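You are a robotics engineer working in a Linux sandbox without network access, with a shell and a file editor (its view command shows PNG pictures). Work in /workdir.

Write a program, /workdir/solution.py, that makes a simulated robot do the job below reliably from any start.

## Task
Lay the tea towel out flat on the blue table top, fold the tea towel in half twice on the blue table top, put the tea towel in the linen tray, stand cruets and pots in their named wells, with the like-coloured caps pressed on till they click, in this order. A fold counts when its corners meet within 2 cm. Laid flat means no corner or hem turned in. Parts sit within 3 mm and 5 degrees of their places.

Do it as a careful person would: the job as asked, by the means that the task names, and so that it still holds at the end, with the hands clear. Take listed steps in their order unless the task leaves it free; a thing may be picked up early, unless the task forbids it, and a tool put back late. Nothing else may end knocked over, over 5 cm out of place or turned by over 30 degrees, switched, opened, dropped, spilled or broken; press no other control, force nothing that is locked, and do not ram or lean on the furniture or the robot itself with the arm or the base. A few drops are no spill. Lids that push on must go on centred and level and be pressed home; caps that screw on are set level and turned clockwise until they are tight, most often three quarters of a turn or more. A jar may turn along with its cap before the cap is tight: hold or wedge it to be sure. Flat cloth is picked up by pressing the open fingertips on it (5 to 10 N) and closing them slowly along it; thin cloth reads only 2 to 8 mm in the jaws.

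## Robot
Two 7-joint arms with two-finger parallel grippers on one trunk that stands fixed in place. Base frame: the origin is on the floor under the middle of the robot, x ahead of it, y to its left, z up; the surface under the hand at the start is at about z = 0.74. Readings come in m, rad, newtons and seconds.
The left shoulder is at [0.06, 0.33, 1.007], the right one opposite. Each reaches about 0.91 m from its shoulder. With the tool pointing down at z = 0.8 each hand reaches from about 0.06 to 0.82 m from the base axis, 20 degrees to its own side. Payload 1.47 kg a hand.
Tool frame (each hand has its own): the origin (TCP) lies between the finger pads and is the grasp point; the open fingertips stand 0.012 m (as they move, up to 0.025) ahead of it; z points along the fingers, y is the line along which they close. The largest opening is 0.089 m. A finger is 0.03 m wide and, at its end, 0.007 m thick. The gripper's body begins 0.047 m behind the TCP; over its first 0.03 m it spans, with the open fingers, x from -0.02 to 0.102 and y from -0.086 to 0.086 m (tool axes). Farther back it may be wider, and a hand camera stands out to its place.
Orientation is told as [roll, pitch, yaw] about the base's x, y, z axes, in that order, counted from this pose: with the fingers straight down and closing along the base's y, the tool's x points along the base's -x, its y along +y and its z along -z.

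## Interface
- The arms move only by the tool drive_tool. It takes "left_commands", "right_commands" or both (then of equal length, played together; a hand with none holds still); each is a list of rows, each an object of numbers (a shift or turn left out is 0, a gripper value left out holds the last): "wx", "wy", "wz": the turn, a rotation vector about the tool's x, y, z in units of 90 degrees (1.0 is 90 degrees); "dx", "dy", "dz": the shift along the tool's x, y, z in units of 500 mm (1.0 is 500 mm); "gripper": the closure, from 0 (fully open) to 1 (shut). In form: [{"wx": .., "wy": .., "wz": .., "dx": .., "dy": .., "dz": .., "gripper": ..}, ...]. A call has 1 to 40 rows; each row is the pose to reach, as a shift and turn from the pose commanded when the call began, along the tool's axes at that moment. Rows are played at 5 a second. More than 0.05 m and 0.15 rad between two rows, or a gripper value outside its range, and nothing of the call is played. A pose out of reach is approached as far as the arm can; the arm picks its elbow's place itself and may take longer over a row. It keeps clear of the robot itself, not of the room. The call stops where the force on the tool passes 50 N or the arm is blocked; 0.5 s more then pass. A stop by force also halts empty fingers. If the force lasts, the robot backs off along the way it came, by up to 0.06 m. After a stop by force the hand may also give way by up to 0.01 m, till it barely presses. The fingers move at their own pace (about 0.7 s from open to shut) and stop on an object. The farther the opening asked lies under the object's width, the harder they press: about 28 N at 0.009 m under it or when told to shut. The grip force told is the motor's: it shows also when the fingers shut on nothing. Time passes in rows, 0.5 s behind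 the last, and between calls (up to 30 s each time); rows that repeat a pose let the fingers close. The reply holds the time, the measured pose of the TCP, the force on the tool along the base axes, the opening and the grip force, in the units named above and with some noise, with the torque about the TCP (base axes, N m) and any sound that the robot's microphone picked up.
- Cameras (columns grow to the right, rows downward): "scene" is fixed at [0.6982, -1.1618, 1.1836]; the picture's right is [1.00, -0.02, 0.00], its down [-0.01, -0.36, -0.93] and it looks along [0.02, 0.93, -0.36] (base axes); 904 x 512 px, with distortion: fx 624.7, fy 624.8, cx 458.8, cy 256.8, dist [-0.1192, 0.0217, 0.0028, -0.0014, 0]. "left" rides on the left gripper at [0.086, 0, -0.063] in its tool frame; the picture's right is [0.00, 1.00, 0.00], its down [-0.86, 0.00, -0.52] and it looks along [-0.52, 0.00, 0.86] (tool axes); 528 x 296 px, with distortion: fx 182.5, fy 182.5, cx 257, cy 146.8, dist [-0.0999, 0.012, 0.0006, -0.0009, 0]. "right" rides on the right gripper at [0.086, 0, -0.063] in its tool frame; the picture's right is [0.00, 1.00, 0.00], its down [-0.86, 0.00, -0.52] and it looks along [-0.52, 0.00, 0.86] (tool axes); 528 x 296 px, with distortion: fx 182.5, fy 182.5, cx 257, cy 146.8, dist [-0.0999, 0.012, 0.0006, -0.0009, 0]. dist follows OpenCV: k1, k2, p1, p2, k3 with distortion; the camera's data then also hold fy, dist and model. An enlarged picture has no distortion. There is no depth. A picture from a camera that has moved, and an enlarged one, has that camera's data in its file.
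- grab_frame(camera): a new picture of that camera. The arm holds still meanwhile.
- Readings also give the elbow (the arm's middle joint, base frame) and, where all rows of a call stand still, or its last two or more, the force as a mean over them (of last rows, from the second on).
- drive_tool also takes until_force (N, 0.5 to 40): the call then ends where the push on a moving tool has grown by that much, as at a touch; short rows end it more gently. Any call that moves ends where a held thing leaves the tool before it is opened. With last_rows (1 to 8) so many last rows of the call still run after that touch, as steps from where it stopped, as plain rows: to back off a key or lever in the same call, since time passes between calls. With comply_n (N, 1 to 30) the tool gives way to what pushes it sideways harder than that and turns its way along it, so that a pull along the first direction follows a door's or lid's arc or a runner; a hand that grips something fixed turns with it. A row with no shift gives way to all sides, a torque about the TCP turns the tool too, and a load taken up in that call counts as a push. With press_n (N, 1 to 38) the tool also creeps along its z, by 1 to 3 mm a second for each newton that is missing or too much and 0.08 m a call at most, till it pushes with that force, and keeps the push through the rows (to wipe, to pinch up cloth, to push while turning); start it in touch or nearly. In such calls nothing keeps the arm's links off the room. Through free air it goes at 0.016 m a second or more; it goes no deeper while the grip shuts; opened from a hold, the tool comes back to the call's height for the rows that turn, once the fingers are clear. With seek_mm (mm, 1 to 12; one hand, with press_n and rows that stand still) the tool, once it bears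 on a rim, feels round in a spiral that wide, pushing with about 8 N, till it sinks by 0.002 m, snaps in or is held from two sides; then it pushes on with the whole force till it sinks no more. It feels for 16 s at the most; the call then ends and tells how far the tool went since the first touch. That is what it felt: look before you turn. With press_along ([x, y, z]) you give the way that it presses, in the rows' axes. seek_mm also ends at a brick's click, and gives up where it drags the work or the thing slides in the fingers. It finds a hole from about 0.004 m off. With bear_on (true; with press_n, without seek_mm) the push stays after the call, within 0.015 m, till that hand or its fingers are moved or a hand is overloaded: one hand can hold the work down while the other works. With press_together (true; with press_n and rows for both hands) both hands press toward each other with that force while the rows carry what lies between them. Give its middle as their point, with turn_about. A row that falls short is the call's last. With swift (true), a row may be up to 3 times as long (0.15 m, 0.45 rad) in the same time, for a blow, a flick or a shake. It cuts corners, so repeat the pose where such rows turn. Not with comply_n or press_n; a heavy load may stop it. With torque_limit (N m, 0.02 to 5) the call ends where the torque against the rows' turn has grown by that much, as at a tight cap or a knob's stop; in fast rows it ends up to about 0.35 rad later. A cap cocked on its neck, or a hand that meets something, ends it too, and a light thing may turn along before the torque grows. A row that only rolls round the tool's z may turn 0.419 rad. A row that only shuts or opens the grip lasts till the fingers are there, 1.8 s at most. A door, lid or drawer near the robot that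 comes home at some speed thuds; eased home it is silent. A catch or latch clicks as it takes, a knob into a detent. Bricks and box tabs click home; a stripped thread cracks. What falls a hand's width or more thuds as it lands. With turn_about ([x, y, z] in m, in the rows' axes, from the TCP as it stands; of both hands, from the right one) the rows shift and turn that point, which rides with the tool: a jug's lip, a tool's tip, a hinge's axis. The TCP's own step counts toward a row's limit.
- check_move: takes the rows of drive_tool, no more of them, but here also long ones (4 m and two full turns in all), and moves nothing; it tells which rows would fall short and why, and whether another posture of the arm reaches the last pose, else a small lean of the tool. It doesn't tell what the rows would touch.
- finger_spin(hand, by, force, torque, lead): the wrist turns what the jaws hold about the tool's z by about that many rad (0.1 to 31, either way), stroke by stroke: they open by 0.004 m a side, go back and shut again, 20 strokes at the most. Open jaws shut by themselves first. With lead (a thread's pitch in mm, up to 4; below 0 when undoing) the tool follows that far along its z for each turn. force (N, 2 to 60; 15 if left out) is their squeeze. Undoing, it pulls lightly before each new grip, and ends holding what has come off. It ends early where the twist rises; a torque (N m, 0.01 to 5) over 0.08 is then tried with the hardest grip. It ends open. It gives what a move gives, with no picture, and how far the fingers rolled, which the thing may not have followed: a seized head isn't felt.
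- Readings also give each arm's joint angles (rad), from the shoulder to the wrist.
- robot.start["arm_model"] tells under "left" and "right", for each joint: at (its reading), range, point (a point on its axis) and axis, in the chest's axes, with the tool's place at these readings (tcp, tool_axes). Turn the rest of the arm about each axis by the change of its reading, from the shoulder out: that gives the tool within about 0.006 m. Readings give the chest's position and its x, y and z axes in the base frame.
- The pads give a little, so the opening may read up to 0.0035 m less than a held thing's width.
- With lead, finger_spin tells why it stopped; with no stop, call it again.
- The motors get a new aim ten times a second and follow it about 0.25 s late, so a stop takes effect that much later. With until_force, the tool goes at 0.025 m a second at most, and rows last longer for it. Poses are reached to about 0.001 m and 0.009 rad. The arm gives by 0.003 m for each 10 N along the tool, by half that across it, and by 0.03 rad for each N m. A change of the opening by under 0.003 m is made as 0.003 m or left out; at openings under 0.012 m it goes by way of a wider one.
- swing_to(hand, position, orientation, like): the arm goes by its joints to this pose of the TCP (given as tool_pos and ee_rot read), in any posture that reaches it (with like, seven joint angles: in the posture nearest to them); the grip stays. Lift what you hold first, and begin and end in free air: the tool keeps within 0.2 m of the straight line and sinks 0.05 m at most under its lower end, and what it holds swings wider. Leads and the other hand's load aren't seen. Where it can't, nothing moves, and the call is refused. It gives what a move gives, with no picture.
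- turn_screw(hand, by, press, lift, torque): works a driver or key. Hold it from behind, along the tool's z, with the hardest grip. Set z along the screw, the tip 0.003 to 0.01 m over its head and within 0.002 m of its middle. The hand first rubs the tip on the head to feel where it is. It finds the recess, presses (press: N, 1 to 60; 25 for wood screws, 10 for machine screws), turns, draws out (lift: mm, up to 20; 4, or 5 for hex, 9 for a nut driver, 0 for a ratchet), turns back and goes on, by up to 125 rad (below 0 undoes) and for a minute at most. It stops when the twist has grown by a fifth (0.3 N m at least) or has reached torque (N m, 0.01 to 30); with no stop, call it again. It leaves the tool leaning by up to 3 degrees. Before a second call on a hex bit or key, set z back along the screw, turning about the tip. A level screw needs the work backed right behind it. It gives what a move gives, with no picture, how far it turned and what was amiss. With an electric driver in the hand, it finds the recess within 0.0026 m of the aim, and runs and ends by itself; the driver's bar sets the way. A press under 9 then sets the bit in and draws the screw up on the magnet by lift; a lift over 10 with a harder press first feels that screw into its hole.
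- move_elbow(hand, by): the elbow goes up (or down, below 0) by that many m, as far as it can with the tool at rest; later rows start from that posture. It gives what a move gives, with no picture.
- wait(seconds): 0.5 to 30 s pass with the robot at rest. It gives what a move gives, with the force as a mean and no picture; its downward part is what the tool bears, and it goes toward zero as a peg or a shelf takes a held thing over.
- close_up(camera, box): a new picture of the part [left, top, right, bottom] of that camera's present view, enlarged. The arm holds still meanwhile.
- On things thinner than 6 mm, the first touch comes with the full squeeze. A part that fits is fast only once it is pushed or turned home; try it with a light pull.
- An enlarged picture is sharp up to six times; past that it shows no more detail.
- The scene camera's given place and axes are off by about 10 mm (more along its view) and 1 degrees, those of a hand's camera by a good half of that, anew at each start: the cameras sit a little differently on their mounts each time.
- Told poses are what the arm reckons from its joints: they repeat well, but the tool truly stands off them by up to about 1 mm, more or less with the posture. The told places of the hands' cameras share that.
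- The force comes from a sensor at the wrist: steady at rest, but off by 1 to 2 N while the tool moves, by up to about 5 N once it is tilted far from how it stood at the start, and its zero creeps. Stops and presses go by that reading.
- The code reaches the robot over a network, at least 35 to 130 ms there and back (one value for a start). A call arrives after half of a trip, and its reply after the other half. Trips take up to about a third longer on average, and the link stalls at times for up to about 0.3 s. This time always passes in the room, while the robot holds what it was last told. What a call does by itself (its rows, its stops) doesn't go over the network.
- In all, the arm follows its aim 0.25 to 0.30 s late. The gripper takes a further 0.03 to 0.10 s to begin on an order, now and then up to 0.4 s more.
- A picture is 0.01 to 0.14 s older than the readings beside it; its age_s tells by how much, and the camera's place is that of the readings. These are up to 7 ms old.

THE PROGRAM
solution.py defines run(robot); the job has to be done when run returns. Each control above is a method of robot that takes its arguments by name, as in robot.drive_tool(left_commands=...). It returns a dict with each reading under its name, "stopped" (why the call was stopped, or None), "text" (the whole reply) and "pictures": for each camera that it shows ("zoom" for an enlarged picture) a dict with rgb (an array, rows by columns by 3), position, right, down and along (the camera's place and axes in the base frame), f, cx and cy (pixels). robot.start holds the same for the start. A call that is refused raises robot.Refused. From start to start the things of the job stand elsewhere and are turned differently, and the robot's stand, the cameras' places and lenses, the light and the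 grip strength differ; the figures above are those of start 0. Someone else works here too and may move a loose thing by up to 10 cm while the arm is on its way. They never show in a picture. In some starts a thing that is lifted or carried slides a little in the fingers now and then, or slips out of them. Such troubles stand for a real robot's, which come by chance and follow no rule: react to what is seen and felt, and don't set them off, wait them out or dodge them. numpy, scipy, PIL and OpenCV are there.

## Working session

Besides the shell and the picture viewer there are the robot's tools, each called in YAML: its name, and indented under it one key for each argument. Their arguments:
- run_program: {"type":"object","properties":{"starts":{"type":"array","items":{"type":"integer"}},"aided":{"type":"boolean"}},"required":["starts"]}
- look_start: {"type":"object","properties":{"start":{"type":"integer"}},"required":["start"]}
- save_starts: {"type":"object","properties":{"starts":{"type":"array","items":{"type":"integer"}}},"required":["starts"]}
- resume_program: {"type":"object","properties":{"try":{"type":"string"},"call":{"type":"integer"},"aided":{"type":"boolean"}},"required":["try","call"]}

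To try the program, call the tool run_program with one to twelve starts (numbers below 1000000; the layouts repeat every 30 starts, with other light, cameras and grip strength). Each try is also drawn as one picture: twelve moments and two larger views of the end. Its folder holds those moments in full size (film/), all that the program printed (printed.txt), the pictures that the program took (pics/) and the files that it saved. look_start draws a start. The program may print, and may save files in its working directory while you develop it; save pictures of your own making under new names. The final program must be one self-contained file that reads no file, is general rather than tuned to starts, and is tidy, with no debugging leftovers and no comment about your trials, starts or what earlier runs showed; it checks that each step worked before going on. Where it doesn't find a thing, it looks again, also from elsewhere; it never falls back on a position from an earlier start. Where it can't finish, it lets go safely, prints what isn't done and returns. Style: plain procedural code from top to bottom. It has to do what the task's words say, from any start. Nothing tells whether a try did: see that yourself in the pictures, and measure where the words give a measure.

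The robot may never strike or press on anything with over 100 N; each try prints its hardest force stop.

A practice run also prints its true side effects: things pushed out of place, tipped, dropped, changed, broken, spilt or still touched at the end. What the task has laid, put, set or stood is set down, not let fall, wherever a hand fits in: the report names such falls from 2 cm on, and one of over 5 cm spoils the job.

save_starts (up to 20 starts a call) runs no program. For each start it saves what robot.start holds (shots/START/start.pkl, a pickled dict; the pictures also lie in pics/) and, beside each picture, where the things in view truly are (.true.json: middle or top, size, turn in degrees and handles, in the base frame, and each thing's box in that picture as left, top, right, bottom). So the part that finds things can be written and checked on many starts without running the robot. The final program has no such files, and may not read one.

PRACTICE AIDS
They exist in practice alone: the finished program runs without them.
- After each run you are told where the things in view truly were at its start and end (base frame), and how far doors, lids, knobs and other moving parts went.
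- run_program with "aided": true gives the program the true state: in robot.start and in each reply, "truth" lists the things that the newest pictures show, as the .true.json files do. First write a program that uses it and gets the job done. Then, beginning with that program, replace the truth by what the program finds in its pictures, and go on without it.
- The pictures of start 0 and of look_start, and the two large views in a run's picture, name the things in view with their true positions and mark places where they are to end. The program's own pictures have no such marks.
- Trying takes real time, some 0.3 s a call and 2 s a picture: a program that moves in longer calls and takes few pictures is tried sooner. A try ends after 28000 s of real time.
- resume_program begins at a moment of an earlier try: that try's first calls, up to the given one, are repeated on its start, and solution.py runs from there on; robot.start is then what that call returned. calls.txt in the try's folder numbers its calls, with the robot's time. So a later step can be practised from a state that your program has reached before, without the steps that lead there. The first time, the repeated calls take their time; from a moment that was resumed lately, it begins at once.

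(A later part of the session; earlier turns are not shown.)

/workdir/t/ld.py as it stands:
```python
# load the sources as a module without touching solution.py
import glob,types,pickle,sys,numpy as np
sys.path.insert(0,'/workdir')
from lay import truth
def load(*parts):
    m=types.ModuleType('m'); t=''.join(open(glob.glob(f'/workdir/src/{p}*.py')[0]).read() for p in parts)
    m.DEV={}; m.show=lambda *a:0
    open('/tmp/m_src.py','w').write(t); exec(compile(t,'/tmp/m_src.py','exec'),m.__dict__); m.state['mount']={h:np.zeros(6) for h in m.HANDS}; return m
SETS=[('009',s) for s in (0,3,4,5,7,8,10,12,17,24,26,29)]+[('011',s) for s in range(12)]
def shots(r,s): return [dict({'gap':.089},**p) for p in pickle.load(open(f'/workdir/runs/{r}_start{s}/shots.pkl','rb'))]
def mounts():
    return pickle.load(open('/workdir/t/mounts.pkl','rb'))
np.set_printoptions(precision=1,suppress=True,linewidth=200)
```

```bash
cd /workdir && cat src/50_items.py; cat t/tips.py; cat sm.sh lgc.sh; cat dev/85_fold_S.py | head -60
```

```text
# ---------------------------------------------------------------- cruets, pots and caps: planning

WELL_FLOOR = 0.007
CAP_SEAT = 0.09
CAP_FOR = {"oil cruet": "green cap", "vinegar cruet": "purple cap"}


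def hand_points(gap):
    """Points on the fingers, the gripper's body and its camera, in the tool's axes."""
    fingers = [(x, side * (gap / 2 + out), z) for z, thick in ((0.025, 0.007), (0.005, 0.012), (-0.015, 0.02), (-0.035, 0.035))
               for out in (0, thick) for x in (-0.015, 0, 0.015) for side in (-1, 1)]
    body = [(x, y, z) for x, z in ((-0.02, -0.047), (0.02, -0.047), (-0.038, -0.08), (-0.045, -0.13))
            for y in np.linspace(-0.075, 0.075, 7)]
    camera = [(x, y, -0.047) for x in (0.05, 0.075, 0.102) for y in (-0.025, 0, 0.025)]
    return np.array(fingers + body + camera)


def room_for(points, skipped):
    """How far points stay from the stand, the tray, a heaped towel and the small things that are not skipped."""
    heights = points[:, 2] - TABLE_Z
    gaps = [np.maximum(clear_of(points, state[kind], size), heights - height)
            for kind, size, height in (("stand", STAND_SIZE, STAND_HEIGHT - 0.006), ("tray", TRAY_SIZE, TRAY_HEIGHT))]
    if len(state["heap"]):
        gaps.append(np.maximum(np.linalg.norm(points[:, None, :2] - state["heap"], axis=-1).min(axis=1), heights - 0.03) + 0.003)
    for name, place in state["things"].items():
        shape, apart = SHAPE[name], np.linalg.norm(points[:, :2] - place, axis=1)
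        if name not in skipped:
            gaps += [np.maximum(apart - shape["radius"], heights - shape["shoulder"] - 0.01),
                     np.maximum(apart - CAP["radius"], heights - shape["height"] - 0.009)]
    return float(np.min(gaps))


def grasp_pose(name, foot, azimuth, tilt):
    """The pose in which the hand holds a thing whose foot is at this point."""
    axes, angle = attitude(azimuth, tilt), math.radians(tilt)
    height = SHAPE[name]["grip"] + 0.01 * math.cos(angle) + 0.015 * math.sin(angle)
    return foot + [0, 0, height] - (FINGERTIP - 0.01) * axes[:, 2], axes


def open_gap(name):
    return 2 * SHAPE[name]["radius"] + 0.016


def plan_move(name, goal):
    """The lean with which to move a thing, and the azimuths at which to take it and to set it down."""
    points = hand_points(open_gap(name))

    def best_side(foot, tilt):
        options = [(-1.0, 0)]
        for azimuth in range(-120, 121, 15):
            pose = grasp_pose(name, foot, azimuth, tilt)
            if not (too_far("right", pose) or too_far("right", raised(pose, 0.12)) or too_near("right", pose)):
                room = min(room_for(pose[0] + points @ pose[1].T, [name]), 0.01)
                options.append((room - 1e-5 * abs(azimuth - outward("right", foot)), azimuth))
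        return max(options)

    plans = [(tilt, best_side(above(state["things"][name], 0), tilt), best_side(goal, tilt)) for tilt in range(0, 51, 10)]
    tilt, taking, setting = max(plans, key=lambda plan: min(plan[1][0], plan[2][0]) - 5e-5 * plan[0])
    print("PLAN", name, tilt, np.round(taking[0] * 1000), taking[1], np.round(setting[0] * 1000), setting[1])  #dev
    if min(taking[0], setting[0]) < -0.006:
        raise Trouble(f"there is no room to move the {name}")
    return tilt, taking[1], setting[1]


def carrying_way(name, start, end):
    """Poses that take a held thing from over one pose to over another, no higher than what lies between asks."""
    foot = ring(state["things"][name], SHAPE[name]["radius"] + 0.004)
    points = np.vstack([hand_points(2 * SHAPE[name]["radius"]), (foot - start[0]) @ start[1]])
    for lift in np.arange(0.02, 0.15, 0.01):
        way = [raised(pose, max(start[0][2] + lift, end[0][2] + 0.035) - pose[0][2]) for pose in (start, end)]
        poses = [between(*way, share) for share in np.linspace(0, 1, 30)]
        if room_for(np.vstack([position + points @ axes.T for position, axes in poses]), [name]) > 0.014:
            break
    return way


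# ---------------------------------------------------------------- cruets, pots and caps: handling

def holds(name):
    return abs(gap_of("right") - 2 * SHAPE[name]["radius"] + 0.001) < 0.005


def locate(name):
    """Find a thing that is no longer where it was."""
    state["things"][name] = search("right", name, lambda views: find_upright(views, name), [snapshot("right")])


def pick(name, goal):
    """Take hold of a thing in a way that suits its goal; gives the pose that sets it down there."""
    for _ in range(5):
        tilt, taking, setting = plan_move(name, goal)
        fly({"right": raised(grasp_pose(name, above(state["things"][name], 0), taking, tilt), 0.08)}, gap=open_gap(name))
        place = measure(close_view("right", name, state["things"][name]), name)
        print("SEEN", name, None if place is None else miss(name, place))  #dev
        if place is None:
            locate(name)
            continue
        shifted, state["things"][name] = distance(place, state["things"][name]), place
        if shifted > 0.008:
            continue
        pose = grasp_pose(name, above(place, 0), taking, tilt)
        travel({"right": [raised(pose, SHAPE[name]["height"] - SHAPE[name]["grip"] + 0.01)]})
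        if not travel({"right": [pose]}, step=0.005, until_force=5):
            play({"right": [(pose, 2 * SHAPE[name]["radius"] + 0.004)] * 2})
            set_gap(["right"], 2 * SHAPE[name]["radius"] - 0.01)
            if holds(name):
                return grasp_pose(name, goal, setting, tilt)
            set_gap(["right"], open_gap(name) + 0.01)
    raise Trouble(f"the {name} could not be picked up")


def lower_till_touch(pose):
    """Sink gently to a little under a pose; gives how far above it the hand met something."""
    travel({"right": [raised(pose, height_over(pose)), raised(pose, -0.006)]}, step=0.0022, until_force=4)
    return height_over(pose)


def height_over(pose):
    return pose_of("right")[0][2] - pose[0][2]


def press_down(force, rows=3, **options):
    """Push straight down with a force; true if a click was heard."""
    pose = pose_of("right")
    heard = str(play({"right": [(pose, None)] * rows}, press_n=force, press_along=(-pose[1][2]).tolist(), **options).get("heard"))
    return "snap" in heard or "click" in heard


def contact_point(height):
    """Where, at this height, the held thing bears when it is pressed down lightly, told from force and torque."""
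    free = call("wait", seconds=0.5)
    press_down(7, 5)
    force, torque = [np.subtract(state["reading"][key], free[key]) for key in ("right_mean force", "right_ft_torque")]
    position = pose_of("right")[0]
    drop = TABLE_Z + height - position[2]
    print("FEEL", force, torque)  #dev
    return position[:2] + np.array([drop * force[0] - torque[1], drop * force[1] + torque[0]]) / max(force[2], 1.0)


def work_in(end, goal, rim, sense):
    """Lower a held thing into its seat; where it bears on the rim, shift it (`sense` 1: toward the contact) and try again."""
    height = lower_till_touch(end)
    print("TOUCH", round(height * 1000, 1))  #dev
    for _ in range(4):
        if height < 0.008:
            return True
        if DEV["id"] in (0, 10, 26):  #dev
            press_down(8, 8, comply_n=1)  #dev
            print("COMPLY", (pose_of("right")[0] - end[0]) * 1000, state["reading"]["right_force"])  #dev
            height = height_over(end)  #dev
            if height < 0.008: return True  #dev
        side = contact_point(rim) - goal[:2]
        shift = np.append(sense * 0.0012 * unit(side), 0)
        travel({"right": [raised(pose_of("right"), 0.004)]})
        end, goal = (end[0] + shift, end[1]), goal + shift
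        height = lower_till_touch(end)
        print("NUDGE", side * 1000, round(height * 1000, 1))  #dev
    if height > 0.008:
        press_down(10, seek_mm=6)
        print("SEEK", [l for l in state["reading"]["text"].split("\n") if not l.startswith(("left", "right", "chest", "t:", "truth"))], (pose_of("right")[0] - end[0]) * 1000)  #dev
    return height_over(end) < 0.008


def release(name):
    play({"right": [(raised(pose_of("right"), 0.001), open_gap(name) - 0.006)] * 4})
    travel({"right": [raised(pose_of("right"), SHAPE[name]["height"] - SHAPE[name]["grip"] + 0.015)]}, step=0.03)


def bring(name, goal):
    """Pick a thing up and carry it to just over its goal; gives the pose that sets it down there."""
    for _ in range(4):
        end = pick(name, goal)
        way = carrying_way(name, pose_of("right"), end)
        try:
            for poses, step in ((way[:1], 0.012), (way[1:] + [raised(end, 0.028)], 0.035)):
                travel({"right": poses}, step=step)
                if not holds(name):
                    raise Slipped
            state["things"][name] = goal[:2]
            return end
        except Slipped:
            print("SLIP", name, gap_of("right"), pose_of("right")[0], way[0][0])  #dev
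            if gap_of("right") > 2 * SHAPE[name]["radius"] - 0.009:
                lower_till_touch(raised(pose_of("right"), TABLE_Z - goal[2] - height_over(end)))
            set_gap(["right"], open_gap(name) + 0.01)
            rise(["right"], SAFE_HEIGHT)
            snapshot("right"); report("slip")  #dev
    raise Trouble(f"the {name} keeps slipping out of the fingers")


def move_on_table(name, place):
    lower_till_touch(bring(name, above(place, 0)))
    release(name)


def well(name, height=0.0):
    return spot(state["stand"], *state["wells"][name], height)


def locate_stand():
    """Measure the stand from above and read which well is which; gives the picture."""
    for _ in range(4):
        centre = state["stand"][0]
        fly({"right": view_pose("right", centre, 0.28)}, gap=FULL_GAP)
        picture = enlargement("right", ring(centre, 0.125, STAND_HEIGHT))
        DEV.setdefault("shots", []).append(dict(picture, tag="stand", truth=DEV.get("truth"), mount=state["mount"], blue=state["blue"]))  #dev
        rough = state["stand"] if state["wells"] else find_stand([picture])
        if rough is not None:
            if not state["wells"]:
                rough, state["wells"] = read_labels(picture, fit_stand(picture, rough)[0])
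            place, sharpness = fit_stand(picture, rough)
            print("STAND", miss("wooden cruet stand", place[0]), round(sharpness, 2), round(place[1], 1))  #dev
            if sharpness > 0.25:
                state["stand"] = place
                return picture
        state["wells"] = None
        state["stand"] = search("right", "cruet stand", find_stand, [snapshot("right")])
    raise Trouble("the cruet stand could not be measured")


def stand_in_well(name):
    goal = well(name, WELL_FLOOR)
    if not work_in(bring(name, goal), goal, STAND_HEIGHT, -1):
        print("NOT IN")  #dev
    release(name)


def put_cap_on(cruet):
    name, goal = CAP_FOR[cruet], well(cruet, WELL_FLOOR + CAP_SEAT)
    end = bring(name, goal)
    if not work_in(end, goal, WELL_FLOOR + CRUET["height"], 1):
        raise Trouble(f"the {name} does not go on")
    for force in (21, 26):
        clicked = press_down(force, 6)
        print("PRESS", force, clicked, round(height_over(end) * 1000, 1))  #dev
        if clicked:
            break
    release(name)


def fill_stand():
    """Stand the pots and cruets in their wells, the farther one of each pair first, and cap the cruets."""
    rest("left")
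    locate_stand()
    for pair in (("salt pot", "pepper pot"), ("oil cruet", "vinegar cruet")):
        for name in sorted(pair, key=lambda name: -distance(well(name), SHOULDER["right"])):
            stand_in_well(name)
            locate_stand()
    for cruet in CAP_FOR:
        put_cap_on(cruet)
        locate_stand()


# ---------------------------------------------------------------- making room for the towel

def plan_bay():
    """The place, between tray and stand, in which the towel is to be spread."""
    others = [rectangle(state[kind][0], size, state[kind][1]) for kind, size in (("tray", TRAY_SIZE), ("stand", STAND_SIZE))]

    def merit(place):
        outline = rectangle(place[0] + TOWEL_LENGTH / 2 * heading(place[1]), (TOWEL_LENGTH, TOWEL_WIDTH), place[1])
        room = [separation(outline, other) for other in others]
        reach = max(distance(outline[3], SHOULDER["left"]), distance(outline[2], SHOULDER["right"]))
        return min(*room, 0.04) + 0.1 * min(*room, 0.08) - 0.001 * abs(place[1]) - 0.02 * abs(place[0][1]) - max(0.0, reach - 0.88)

    front = max(state["table"][0][0] + 0.025, 0.31)
    state["bay"] = max(((np.array([front + TOWEL_WIDTH / 2 * abs(heading(yaw)[1]), y]), yaw)
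                        for yaw in range(-16, 17, 4) for y in np.arange(-0.2, 0.2, 0.01)), key=merit)


def out_of_the_way(name, places):
    """By how much a thing standing at these places would be out of the way of the work on the towel."""
    margin = {0.02: 0.06, 0.06: 0.085, 0.102: 0.16}[SHAPE[name]["height"]]
    room = clear_of(places, (bay(0.2, 0)[:2], state["bay"][1]), (0.7, TOWEL_WIDTH))
    return np.minimum(room, np.linalg.norm(places[:, None] - state["heap"], axis=-1).min(axis=1) + 0.02) - margin


def make_room():
    """Move the small things that are in the towel's way over to the right."""
    for name in sorted(SHAPE, key=lambda name: (-SHAPE[name]["height"], state["things"][name][1])):
        here = state["things"][name]
        if out_of_the_way(name, here[None])[0] < -0.01:
            places = table_points(0.01, 0.04)
            reach = np.linalg.norm(places - SHOULDER["right"][:2], axis=1)
            places = places[(reach > 0.3) & (reach < 0.72) & (places[:, 1] < bay(0.2, 0)[1])]
            apart = np.min([np.linalg.norm(places - place, axis=1) - 0.07 for other, place in state["things"].items() if other != name]
                           + [clear_of(places, state["stand"], STAND_SIZE) - 0.055], axis=0)
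            merit = 2 * np.minimum(apart, 0) + np.minimum(out_of_the_way(name, places), 0) + 0.1 * np.minimum(apart, 0.03)
            move_on_table(name, places[np.argmax(merit - 0.02 * np.linalg.norm(places - here, axis=1))])


import sys,glob,re,json,cv2; sys.path.insert(0,'/workdir/t')
from ld import *
from numpy import array
m=load(10,20,30,35,40); m.print=lambda *a:0
def pic(f,hand):
    j=json.load(open(f[:-4]+'.json')); p={k:np.array(v) if isinstance(v,list) else v for k,v in j.items()}
    p['rgb']=cv2.imread(f)[...,::-1]; p['hand']=hand; p['gap']=0.05; return p
def cases(run):
  for d in sorted(glob.glob(f'/workdir/runs/{run}_start*')):
    L=open(d+'/log.txt').read().split('\n'); m.state.update(eval(next(l for l in L if l.startswith('STATE'))[6:]))
    for i,l in enumerate(L):
        if l.startswith('CORNER') and not L[i-1].startswith('CORNER'):
            prev=[x for x in L[:i] if re.match(r'\d+ ',x)][-1]; n=int(prev.split()[0]); hand={'L':'left','R':'right'}[re.search(r' ([LR])\[',prev).group(1)]
            C=np.array(json.loads(re.search(r'C(\[\[.*\]\])',prev).group(1)))/1000; C=np.array([m.bay(*c) for c in C])
            for x in ([l,L[i+1]] if L[i+1].startswith('CORNER') else [l]):
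                v=[float(t) for t in re.findall(r'-?\d+\.?\d*',x)]
                yield d[-7:],n,pic(d+'/pics/%03d_zoom.png'%(n+1),hand),np.array(v[:2]),v[2],C
def corner(outline,azimuth):
    index=int(np.argmax(outline@m.heading(azimuth))); arms=[]
    for way in (1,-1):
        walk=np.roll(outline,-index,axis=0)[::way]; reach=np.linalg.norm(walk-outline[index],axis=1)
        arms.append(walk[np.argmax(reach>0.012):np.argmax(reach>0.06)+1])
    ways=[m.unit(a[-1]-a[0]) for a in arms]; normals=np.array([(-w[1],w[0]) for w in ways])
    apex=np.linalg.lstsq(normals,[n@a.mean(axis=0) for n,a in zip(normals,arms)],rcond=None)[0]
    return apex,np.degrees(np.arccos(ways[0]@ways[1])),np.linalg.norm(outline-apex,axis=1).min(),max(np.ptp(a@n) for n,a in zip(normals,arms))
if __name__=='__main__':
  for d,n,p,tip,way,C in cases('036'):
    o=m.towel_outline(p,tip,0.25); apex,ang,gap,res=corner(o,way)
    k=np.argmin(np.linalg.norm(C[:,:2]-apex,axis=1))
    print(d,n,'ang %.0f blunt %.1f res %.1f'%(ang,gap*1000,res*1000),'true',np.round((apex-C[k,:2])*1000),'z%.0f'%((C[k,2]-.74)*1000))
#!/bin/bash
for d in $(ls -d runs/$1_start* | sort -V); do echo "== $d $(grep -oE ' t[0-9]+/[0-9]+' $d/log.txt | tail -1)"; grep -E "^(${2:-STAGE|span|LOOK|TROUBLE|ROOM|FIT|MATCH|GRIP|CORNER})" $d/log.txt | sed -E 's/(span 0\.[0-9]{3})[0-9]*/\1/; s/, /,/g; s/ +/ /g; s/\. / /g' | cut -c1-130 | tr '\n' ';' ; echo; done
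#!/bin/bash
# compact log
grep -v '^[0-9]* \(look\|fly\|rise\|rest\)' runs/$1/log.txt | sed -E 's/<[a-z_]+//; s/ t[0-9]+\/[0-9]+//; s/STOP stopped in row [0-9]+ \((.)[a-z]+ hand\): the force on the tool changed by as much as was asked[^C]*/TOUCH\1 /' | cut -c1-${2:-200}
def towel():
    return next(t for t in DEV["truth"] if t["name"] == "tea towel")


def true_corners():
    return np.array(towel()["own_corners"])[:, :2]


def zoom(at, w=70):
    pic = dict(DEV["scene"], hand="scene"); state["mount"]["scene"] = np.zeros(6)
    u = project(pic, np.asarray(at))
    x, y = int(np.clip(u[0] - w, 0, 903 - 2 * w)), int(np.clip(u[1] - w * 0.57, 0, 511 - w * 1.14))
    state["robot"].close_up(camera="scene", box=[x, y, x + 2 * w, int(y + w * 1.14)])


def inspect(tag, centre, radius):
    yaw = state["bay"][1]
    rest("right"); fly({"left": view_pose("left", centre, 0.45, yaw + 70)})
    picture = enlargement("left", ring(centre, radius))
    DEV.setdefault("shots", []).append(dict(picture, truth=DEV["truth"], tag=tag, blue=state["blue"]["left"], bay=state["bay"], table=state["table"], mount=state["mount"]))
    pickle.dump(DEV["shots"], open("shots.pkl", "wb"))
    print("LOOK", tag, np.round(in_bay(true_corners()) * 1000).astype(int).tolist(), towel()["lies_open"])
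    return towel_outline(picture, centre, radius)


def draw_out(hands, way, reach=0.03, gap=0.014):
    rows = {}
    for hand in hands:
        position, axes = pose_of(hand)
        rows[hand] = [((position, axes), gap)] * 2 + [((position + share * reach * np.append(way, 0), axes), gap) for share in (0.2, 0.4, 0.6, 0.8, 1)]
    play(rows)


def quad_of(outline):
    """Near left, near right, far right and far left corner of a roughly rectangular outline."""
    yaw = state["bay"][1] + wrap(cv2.minAreaRect(outline.astype(np.float32))[2] - state["bay"][1], 90)
    rough = [int(np.argmax(outline @ heading(yaw + angle))) for angle in (135, -135, -45, 45)]
    lines = []
    for a, b in zip(rough, np.roll(rough, -1)):
        way = outline[b] - outline[a]
        share, off = (outline - outline[a]) @ way / (way @ way), (outline - outline[a]) @ unit([-way[1], way[0]])
        side = outline[(share > 0.05) & (share < 0.95) & (np.abs(off) < 0.04)]
        lines.append(cv2.fitLine(side.astype(np.float32), cv2.DIST_L1, 0, 1e-4, 1e-3).ravel())
    return np.array([one[2:] + one[:2] * np.linalg.solve(np.stack([one[:2], -two[:2]], axis=1), two[2:] - one[2:])[0]
                     for one, two in zip(np.roll(lines, 1, axis=0), lines)])


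def place_of(quad):
    """The middle and heading of a quadrilateral, its length along that heading and its width."""
    along, across = quad[2] + quad[3] - quad[0] - quad[1], quad[0] + quad[3] - quad[1] - quad[2]
    return (quad.mean(axis=0), bearing(along + [across[1], -across[0]])), np.linalg.norm(along) / 2, np.linalg.norm(across) / 2


def work_jaws(drifts, first, last, force):
    """Press the fingertips down and move the jaws slowly from one opening to another, while each hand drifts."""
    shares = [0, 0, 0] + list(np.linspace(0, 1, round(abs(last - first) / 0.006) + 1)[1:]) + [1, 1]
    rows = {}
    for hand, drift in drifts.items():
        position, axes = pose_of(hand)
        rows[hand] = [((position + share * np.append(drift, 0) + 0.0001 * (1 + i % 2) * axes[:, 0], axes),
```

```bash
cd /workdir && sed -n 60,140p dev/85_fold_S.py; sed -i 's/from numpy import array/from numpy import array, float32/' t/tips.py; python3 t/tips.py
```

```text
        rows[hand] = [((position + share * np.append(drift, 0) + 0.0001 * (1 + i % 2) * axes[:, 0], axes),
                       first + share * (last - first) if share else None) for i, share in enumerate(shares)]
    play(rows, press_n=force, press_along=(-axes[2]).tolist())


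def touch_pose(hand, point, azimuth):
    pose = tip_pose(hand, above(point, 0.002), azimuth, level=True)
    return raised(pose, 0.015 * abs(pose[1][2, 0]))


def take_edge(points, inward, azimuths, gap, force):
    """Gather the cloth's edge at these points against a finger that stays where it is."""
    poses = {hand: touch_pose(hand, point + (0.01 + gap / 2) * inward, azimuths[hand]) for hand, point in points.items()}
    travel({hand: [raised(pose, 0.04), pose] for hand, pose in poses.items()}, gap=gap)
    work_jaws({hand: inward * gap / 2 for hand in points}, gap, 0.002, force)
    squeeze(list(points), 0.0, 0.003)
    check_holds(*points)


def put_edge(points, inward, azimuths, gap):
    poses = {hand: touch_pose(hand, point + (0.01 + gap) * inward, azimuths[hand]) for hand, point in points.items()}
    travel({hand: [raised((pose[0] + 0.02 * np.append(inward, 0), pose[1]), 0.025), raised(pose, 0.007)] for hand, pose in poses.items()}, step=0.02)
    zoom(tip_of(hand := list(points)[-1]), 60)
    work_jaws({hand: -inward * (gap + 0.008) / 2 for hand in points}, gap_of(hand), gap + 0.008, 3)
    zoom(tip_of(hand), 60)
    rise(list(points), 0.12)


def near_hem(hem, width, radius=0.07):
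    """The exact place of the near hem, from a close look at each of its corners."""
    corners = []
    for hand in HANDS:
        guess = spot(hem, 0, SIDE[hand] * width / 2)
        outline = towel_outline(enlargement(hand, ring(guess, radius)), guess, radius)
        corners.append(corner_toward(outline, heading(hem[1] + 135 * SIDE[hand]))[0])
    print("HEM", np.round(in_bay(np.array(corners)) * 1000).tolist())
    return np.mean(corners, axis=0), bearing(corners[0] - corners[1]) - 90


def fold(quad, gap=0.05, inset=0.035, force=6):
    place, length, width = place_of(quad)
    half, span, hem = length / 2, width - 2 * inset, (quad[:2].mean(axis=0), place[1])

    def grip(hem):
        return ({hand: spot(hem, 0, SIDE[hand] * span / 2)[:2] for hand in HANDS}, heading(hem[1]), {hand: hem[1] + 90 * SIDE[hand] for hand in HANDS})

    def route(place, stations):
        return {hand: [(spot(place, a, SIDE[hand] * span / 2, h), place[1] + 90 * SIDE[hand]) for a, h in stations] for hand in HANDS}

    fly({hand: tip_pose(hand, *way[0]) for hand, way in route(hem, [(0.035, 0.1)]).items()}, gap=gap)
    hem = near_hem(hem, width)
    take_edge(*grip(hem), gap, force)
    zoom(tip_of("right"), 60)
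    free = length - gap - 0.01
    origin, yaw = state["bay"]
    edge = (origin - heading(yaw) * (origin[0] - state["table"][0][0]) / heading(yaw)[0], 0)
    carry({hand: route(hem, [(0.06, 0.15)])[hand] + route(edge, [(-0.05, free + 0.01), (-0.05, free - 0.08)])[hand] for hand in HANDS}, step=0.04)
    zoom(above(edge[0], 0.1), 150)
    low = half - gap - 0.03
    carry(route(state["bay"], [(0.08, low + 0.05), (0.03 + free - 0.55 * low, low), (half + 0.02, low + 0.01), (half / 2 + 0.07, low / 2 + 0.02)]), step=0.03)
    zoom(tip_of("right") - [0, 0, 0.05], 90)
    hem = near_hem((bay(0.03, 0)[:2], yaw), width, 0.09)
    put_edge(*grip(hem), gap)


def turn_packet(quad):
    centre, yaw = quad.mean(axis=0), bearing(quad[2:].mean(axis=0) - quad[:2].mean(axis=0))
    goal = np.array([max(state["table"][0][0] + 0.03, 0.4) + 0.16, centre[1] - 0.02])
    turn = state["bay"][1] - yaw - 90

    def poses(share, height=0.0):
        place = (centre + share * (goal - centre), yaw + share * turn)
        return {hand: tip_pose(hand, spot(place, -0.08 * SIDE[hand], 0.12 * SIDE[hand], height), place[1] + 45) for hand in HANDS}

    fly(poses(0, 0.03), gap=0.0)
    travel({hand: [pose] for hand, pose in poses(0, 0.006).items()})
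    play({hand: [(poses(share, 0.006)[hand], None) for share in [0.001, 0.002, 0.003, 0.004] + list(np.linspace(0.02, 1, 26))] for hand in HANDS}, press_n=3)
    rise(HANDS, 0.12)


def put_in_tray(quad, gap=0.07):
  File "/workdir/t/tips.py", line 27, in <module>
    for d,n,p,tip,way,C in cases('036'):
                           ~~~~~^^^^^^^
  File "/workdir/t/tips.py", line 17, in cases
    yield d[-7:],n,pic(d+'/pics/%03d_zoom.png'%(n+1),hand),np.array(v[:2]),v[2],C
                   ~~~^^^^^^^^^^^^^^^^^^^^^^^^^^^^^^^^^^^^
  File "/workdir/t/tips.py", line 6, in pic
    j=json.load(open(f[:-4]+'.json')); p={k:np.array(v) if isinstance(v,list) else v for k,v in j.items()}
                ~~~~^^^^^^^^^^^^^^^^
FileNotFoundError: [Errno 2] No such file or directory: '/workdir/runs/036_start1/pics/052_zoom.json'
```

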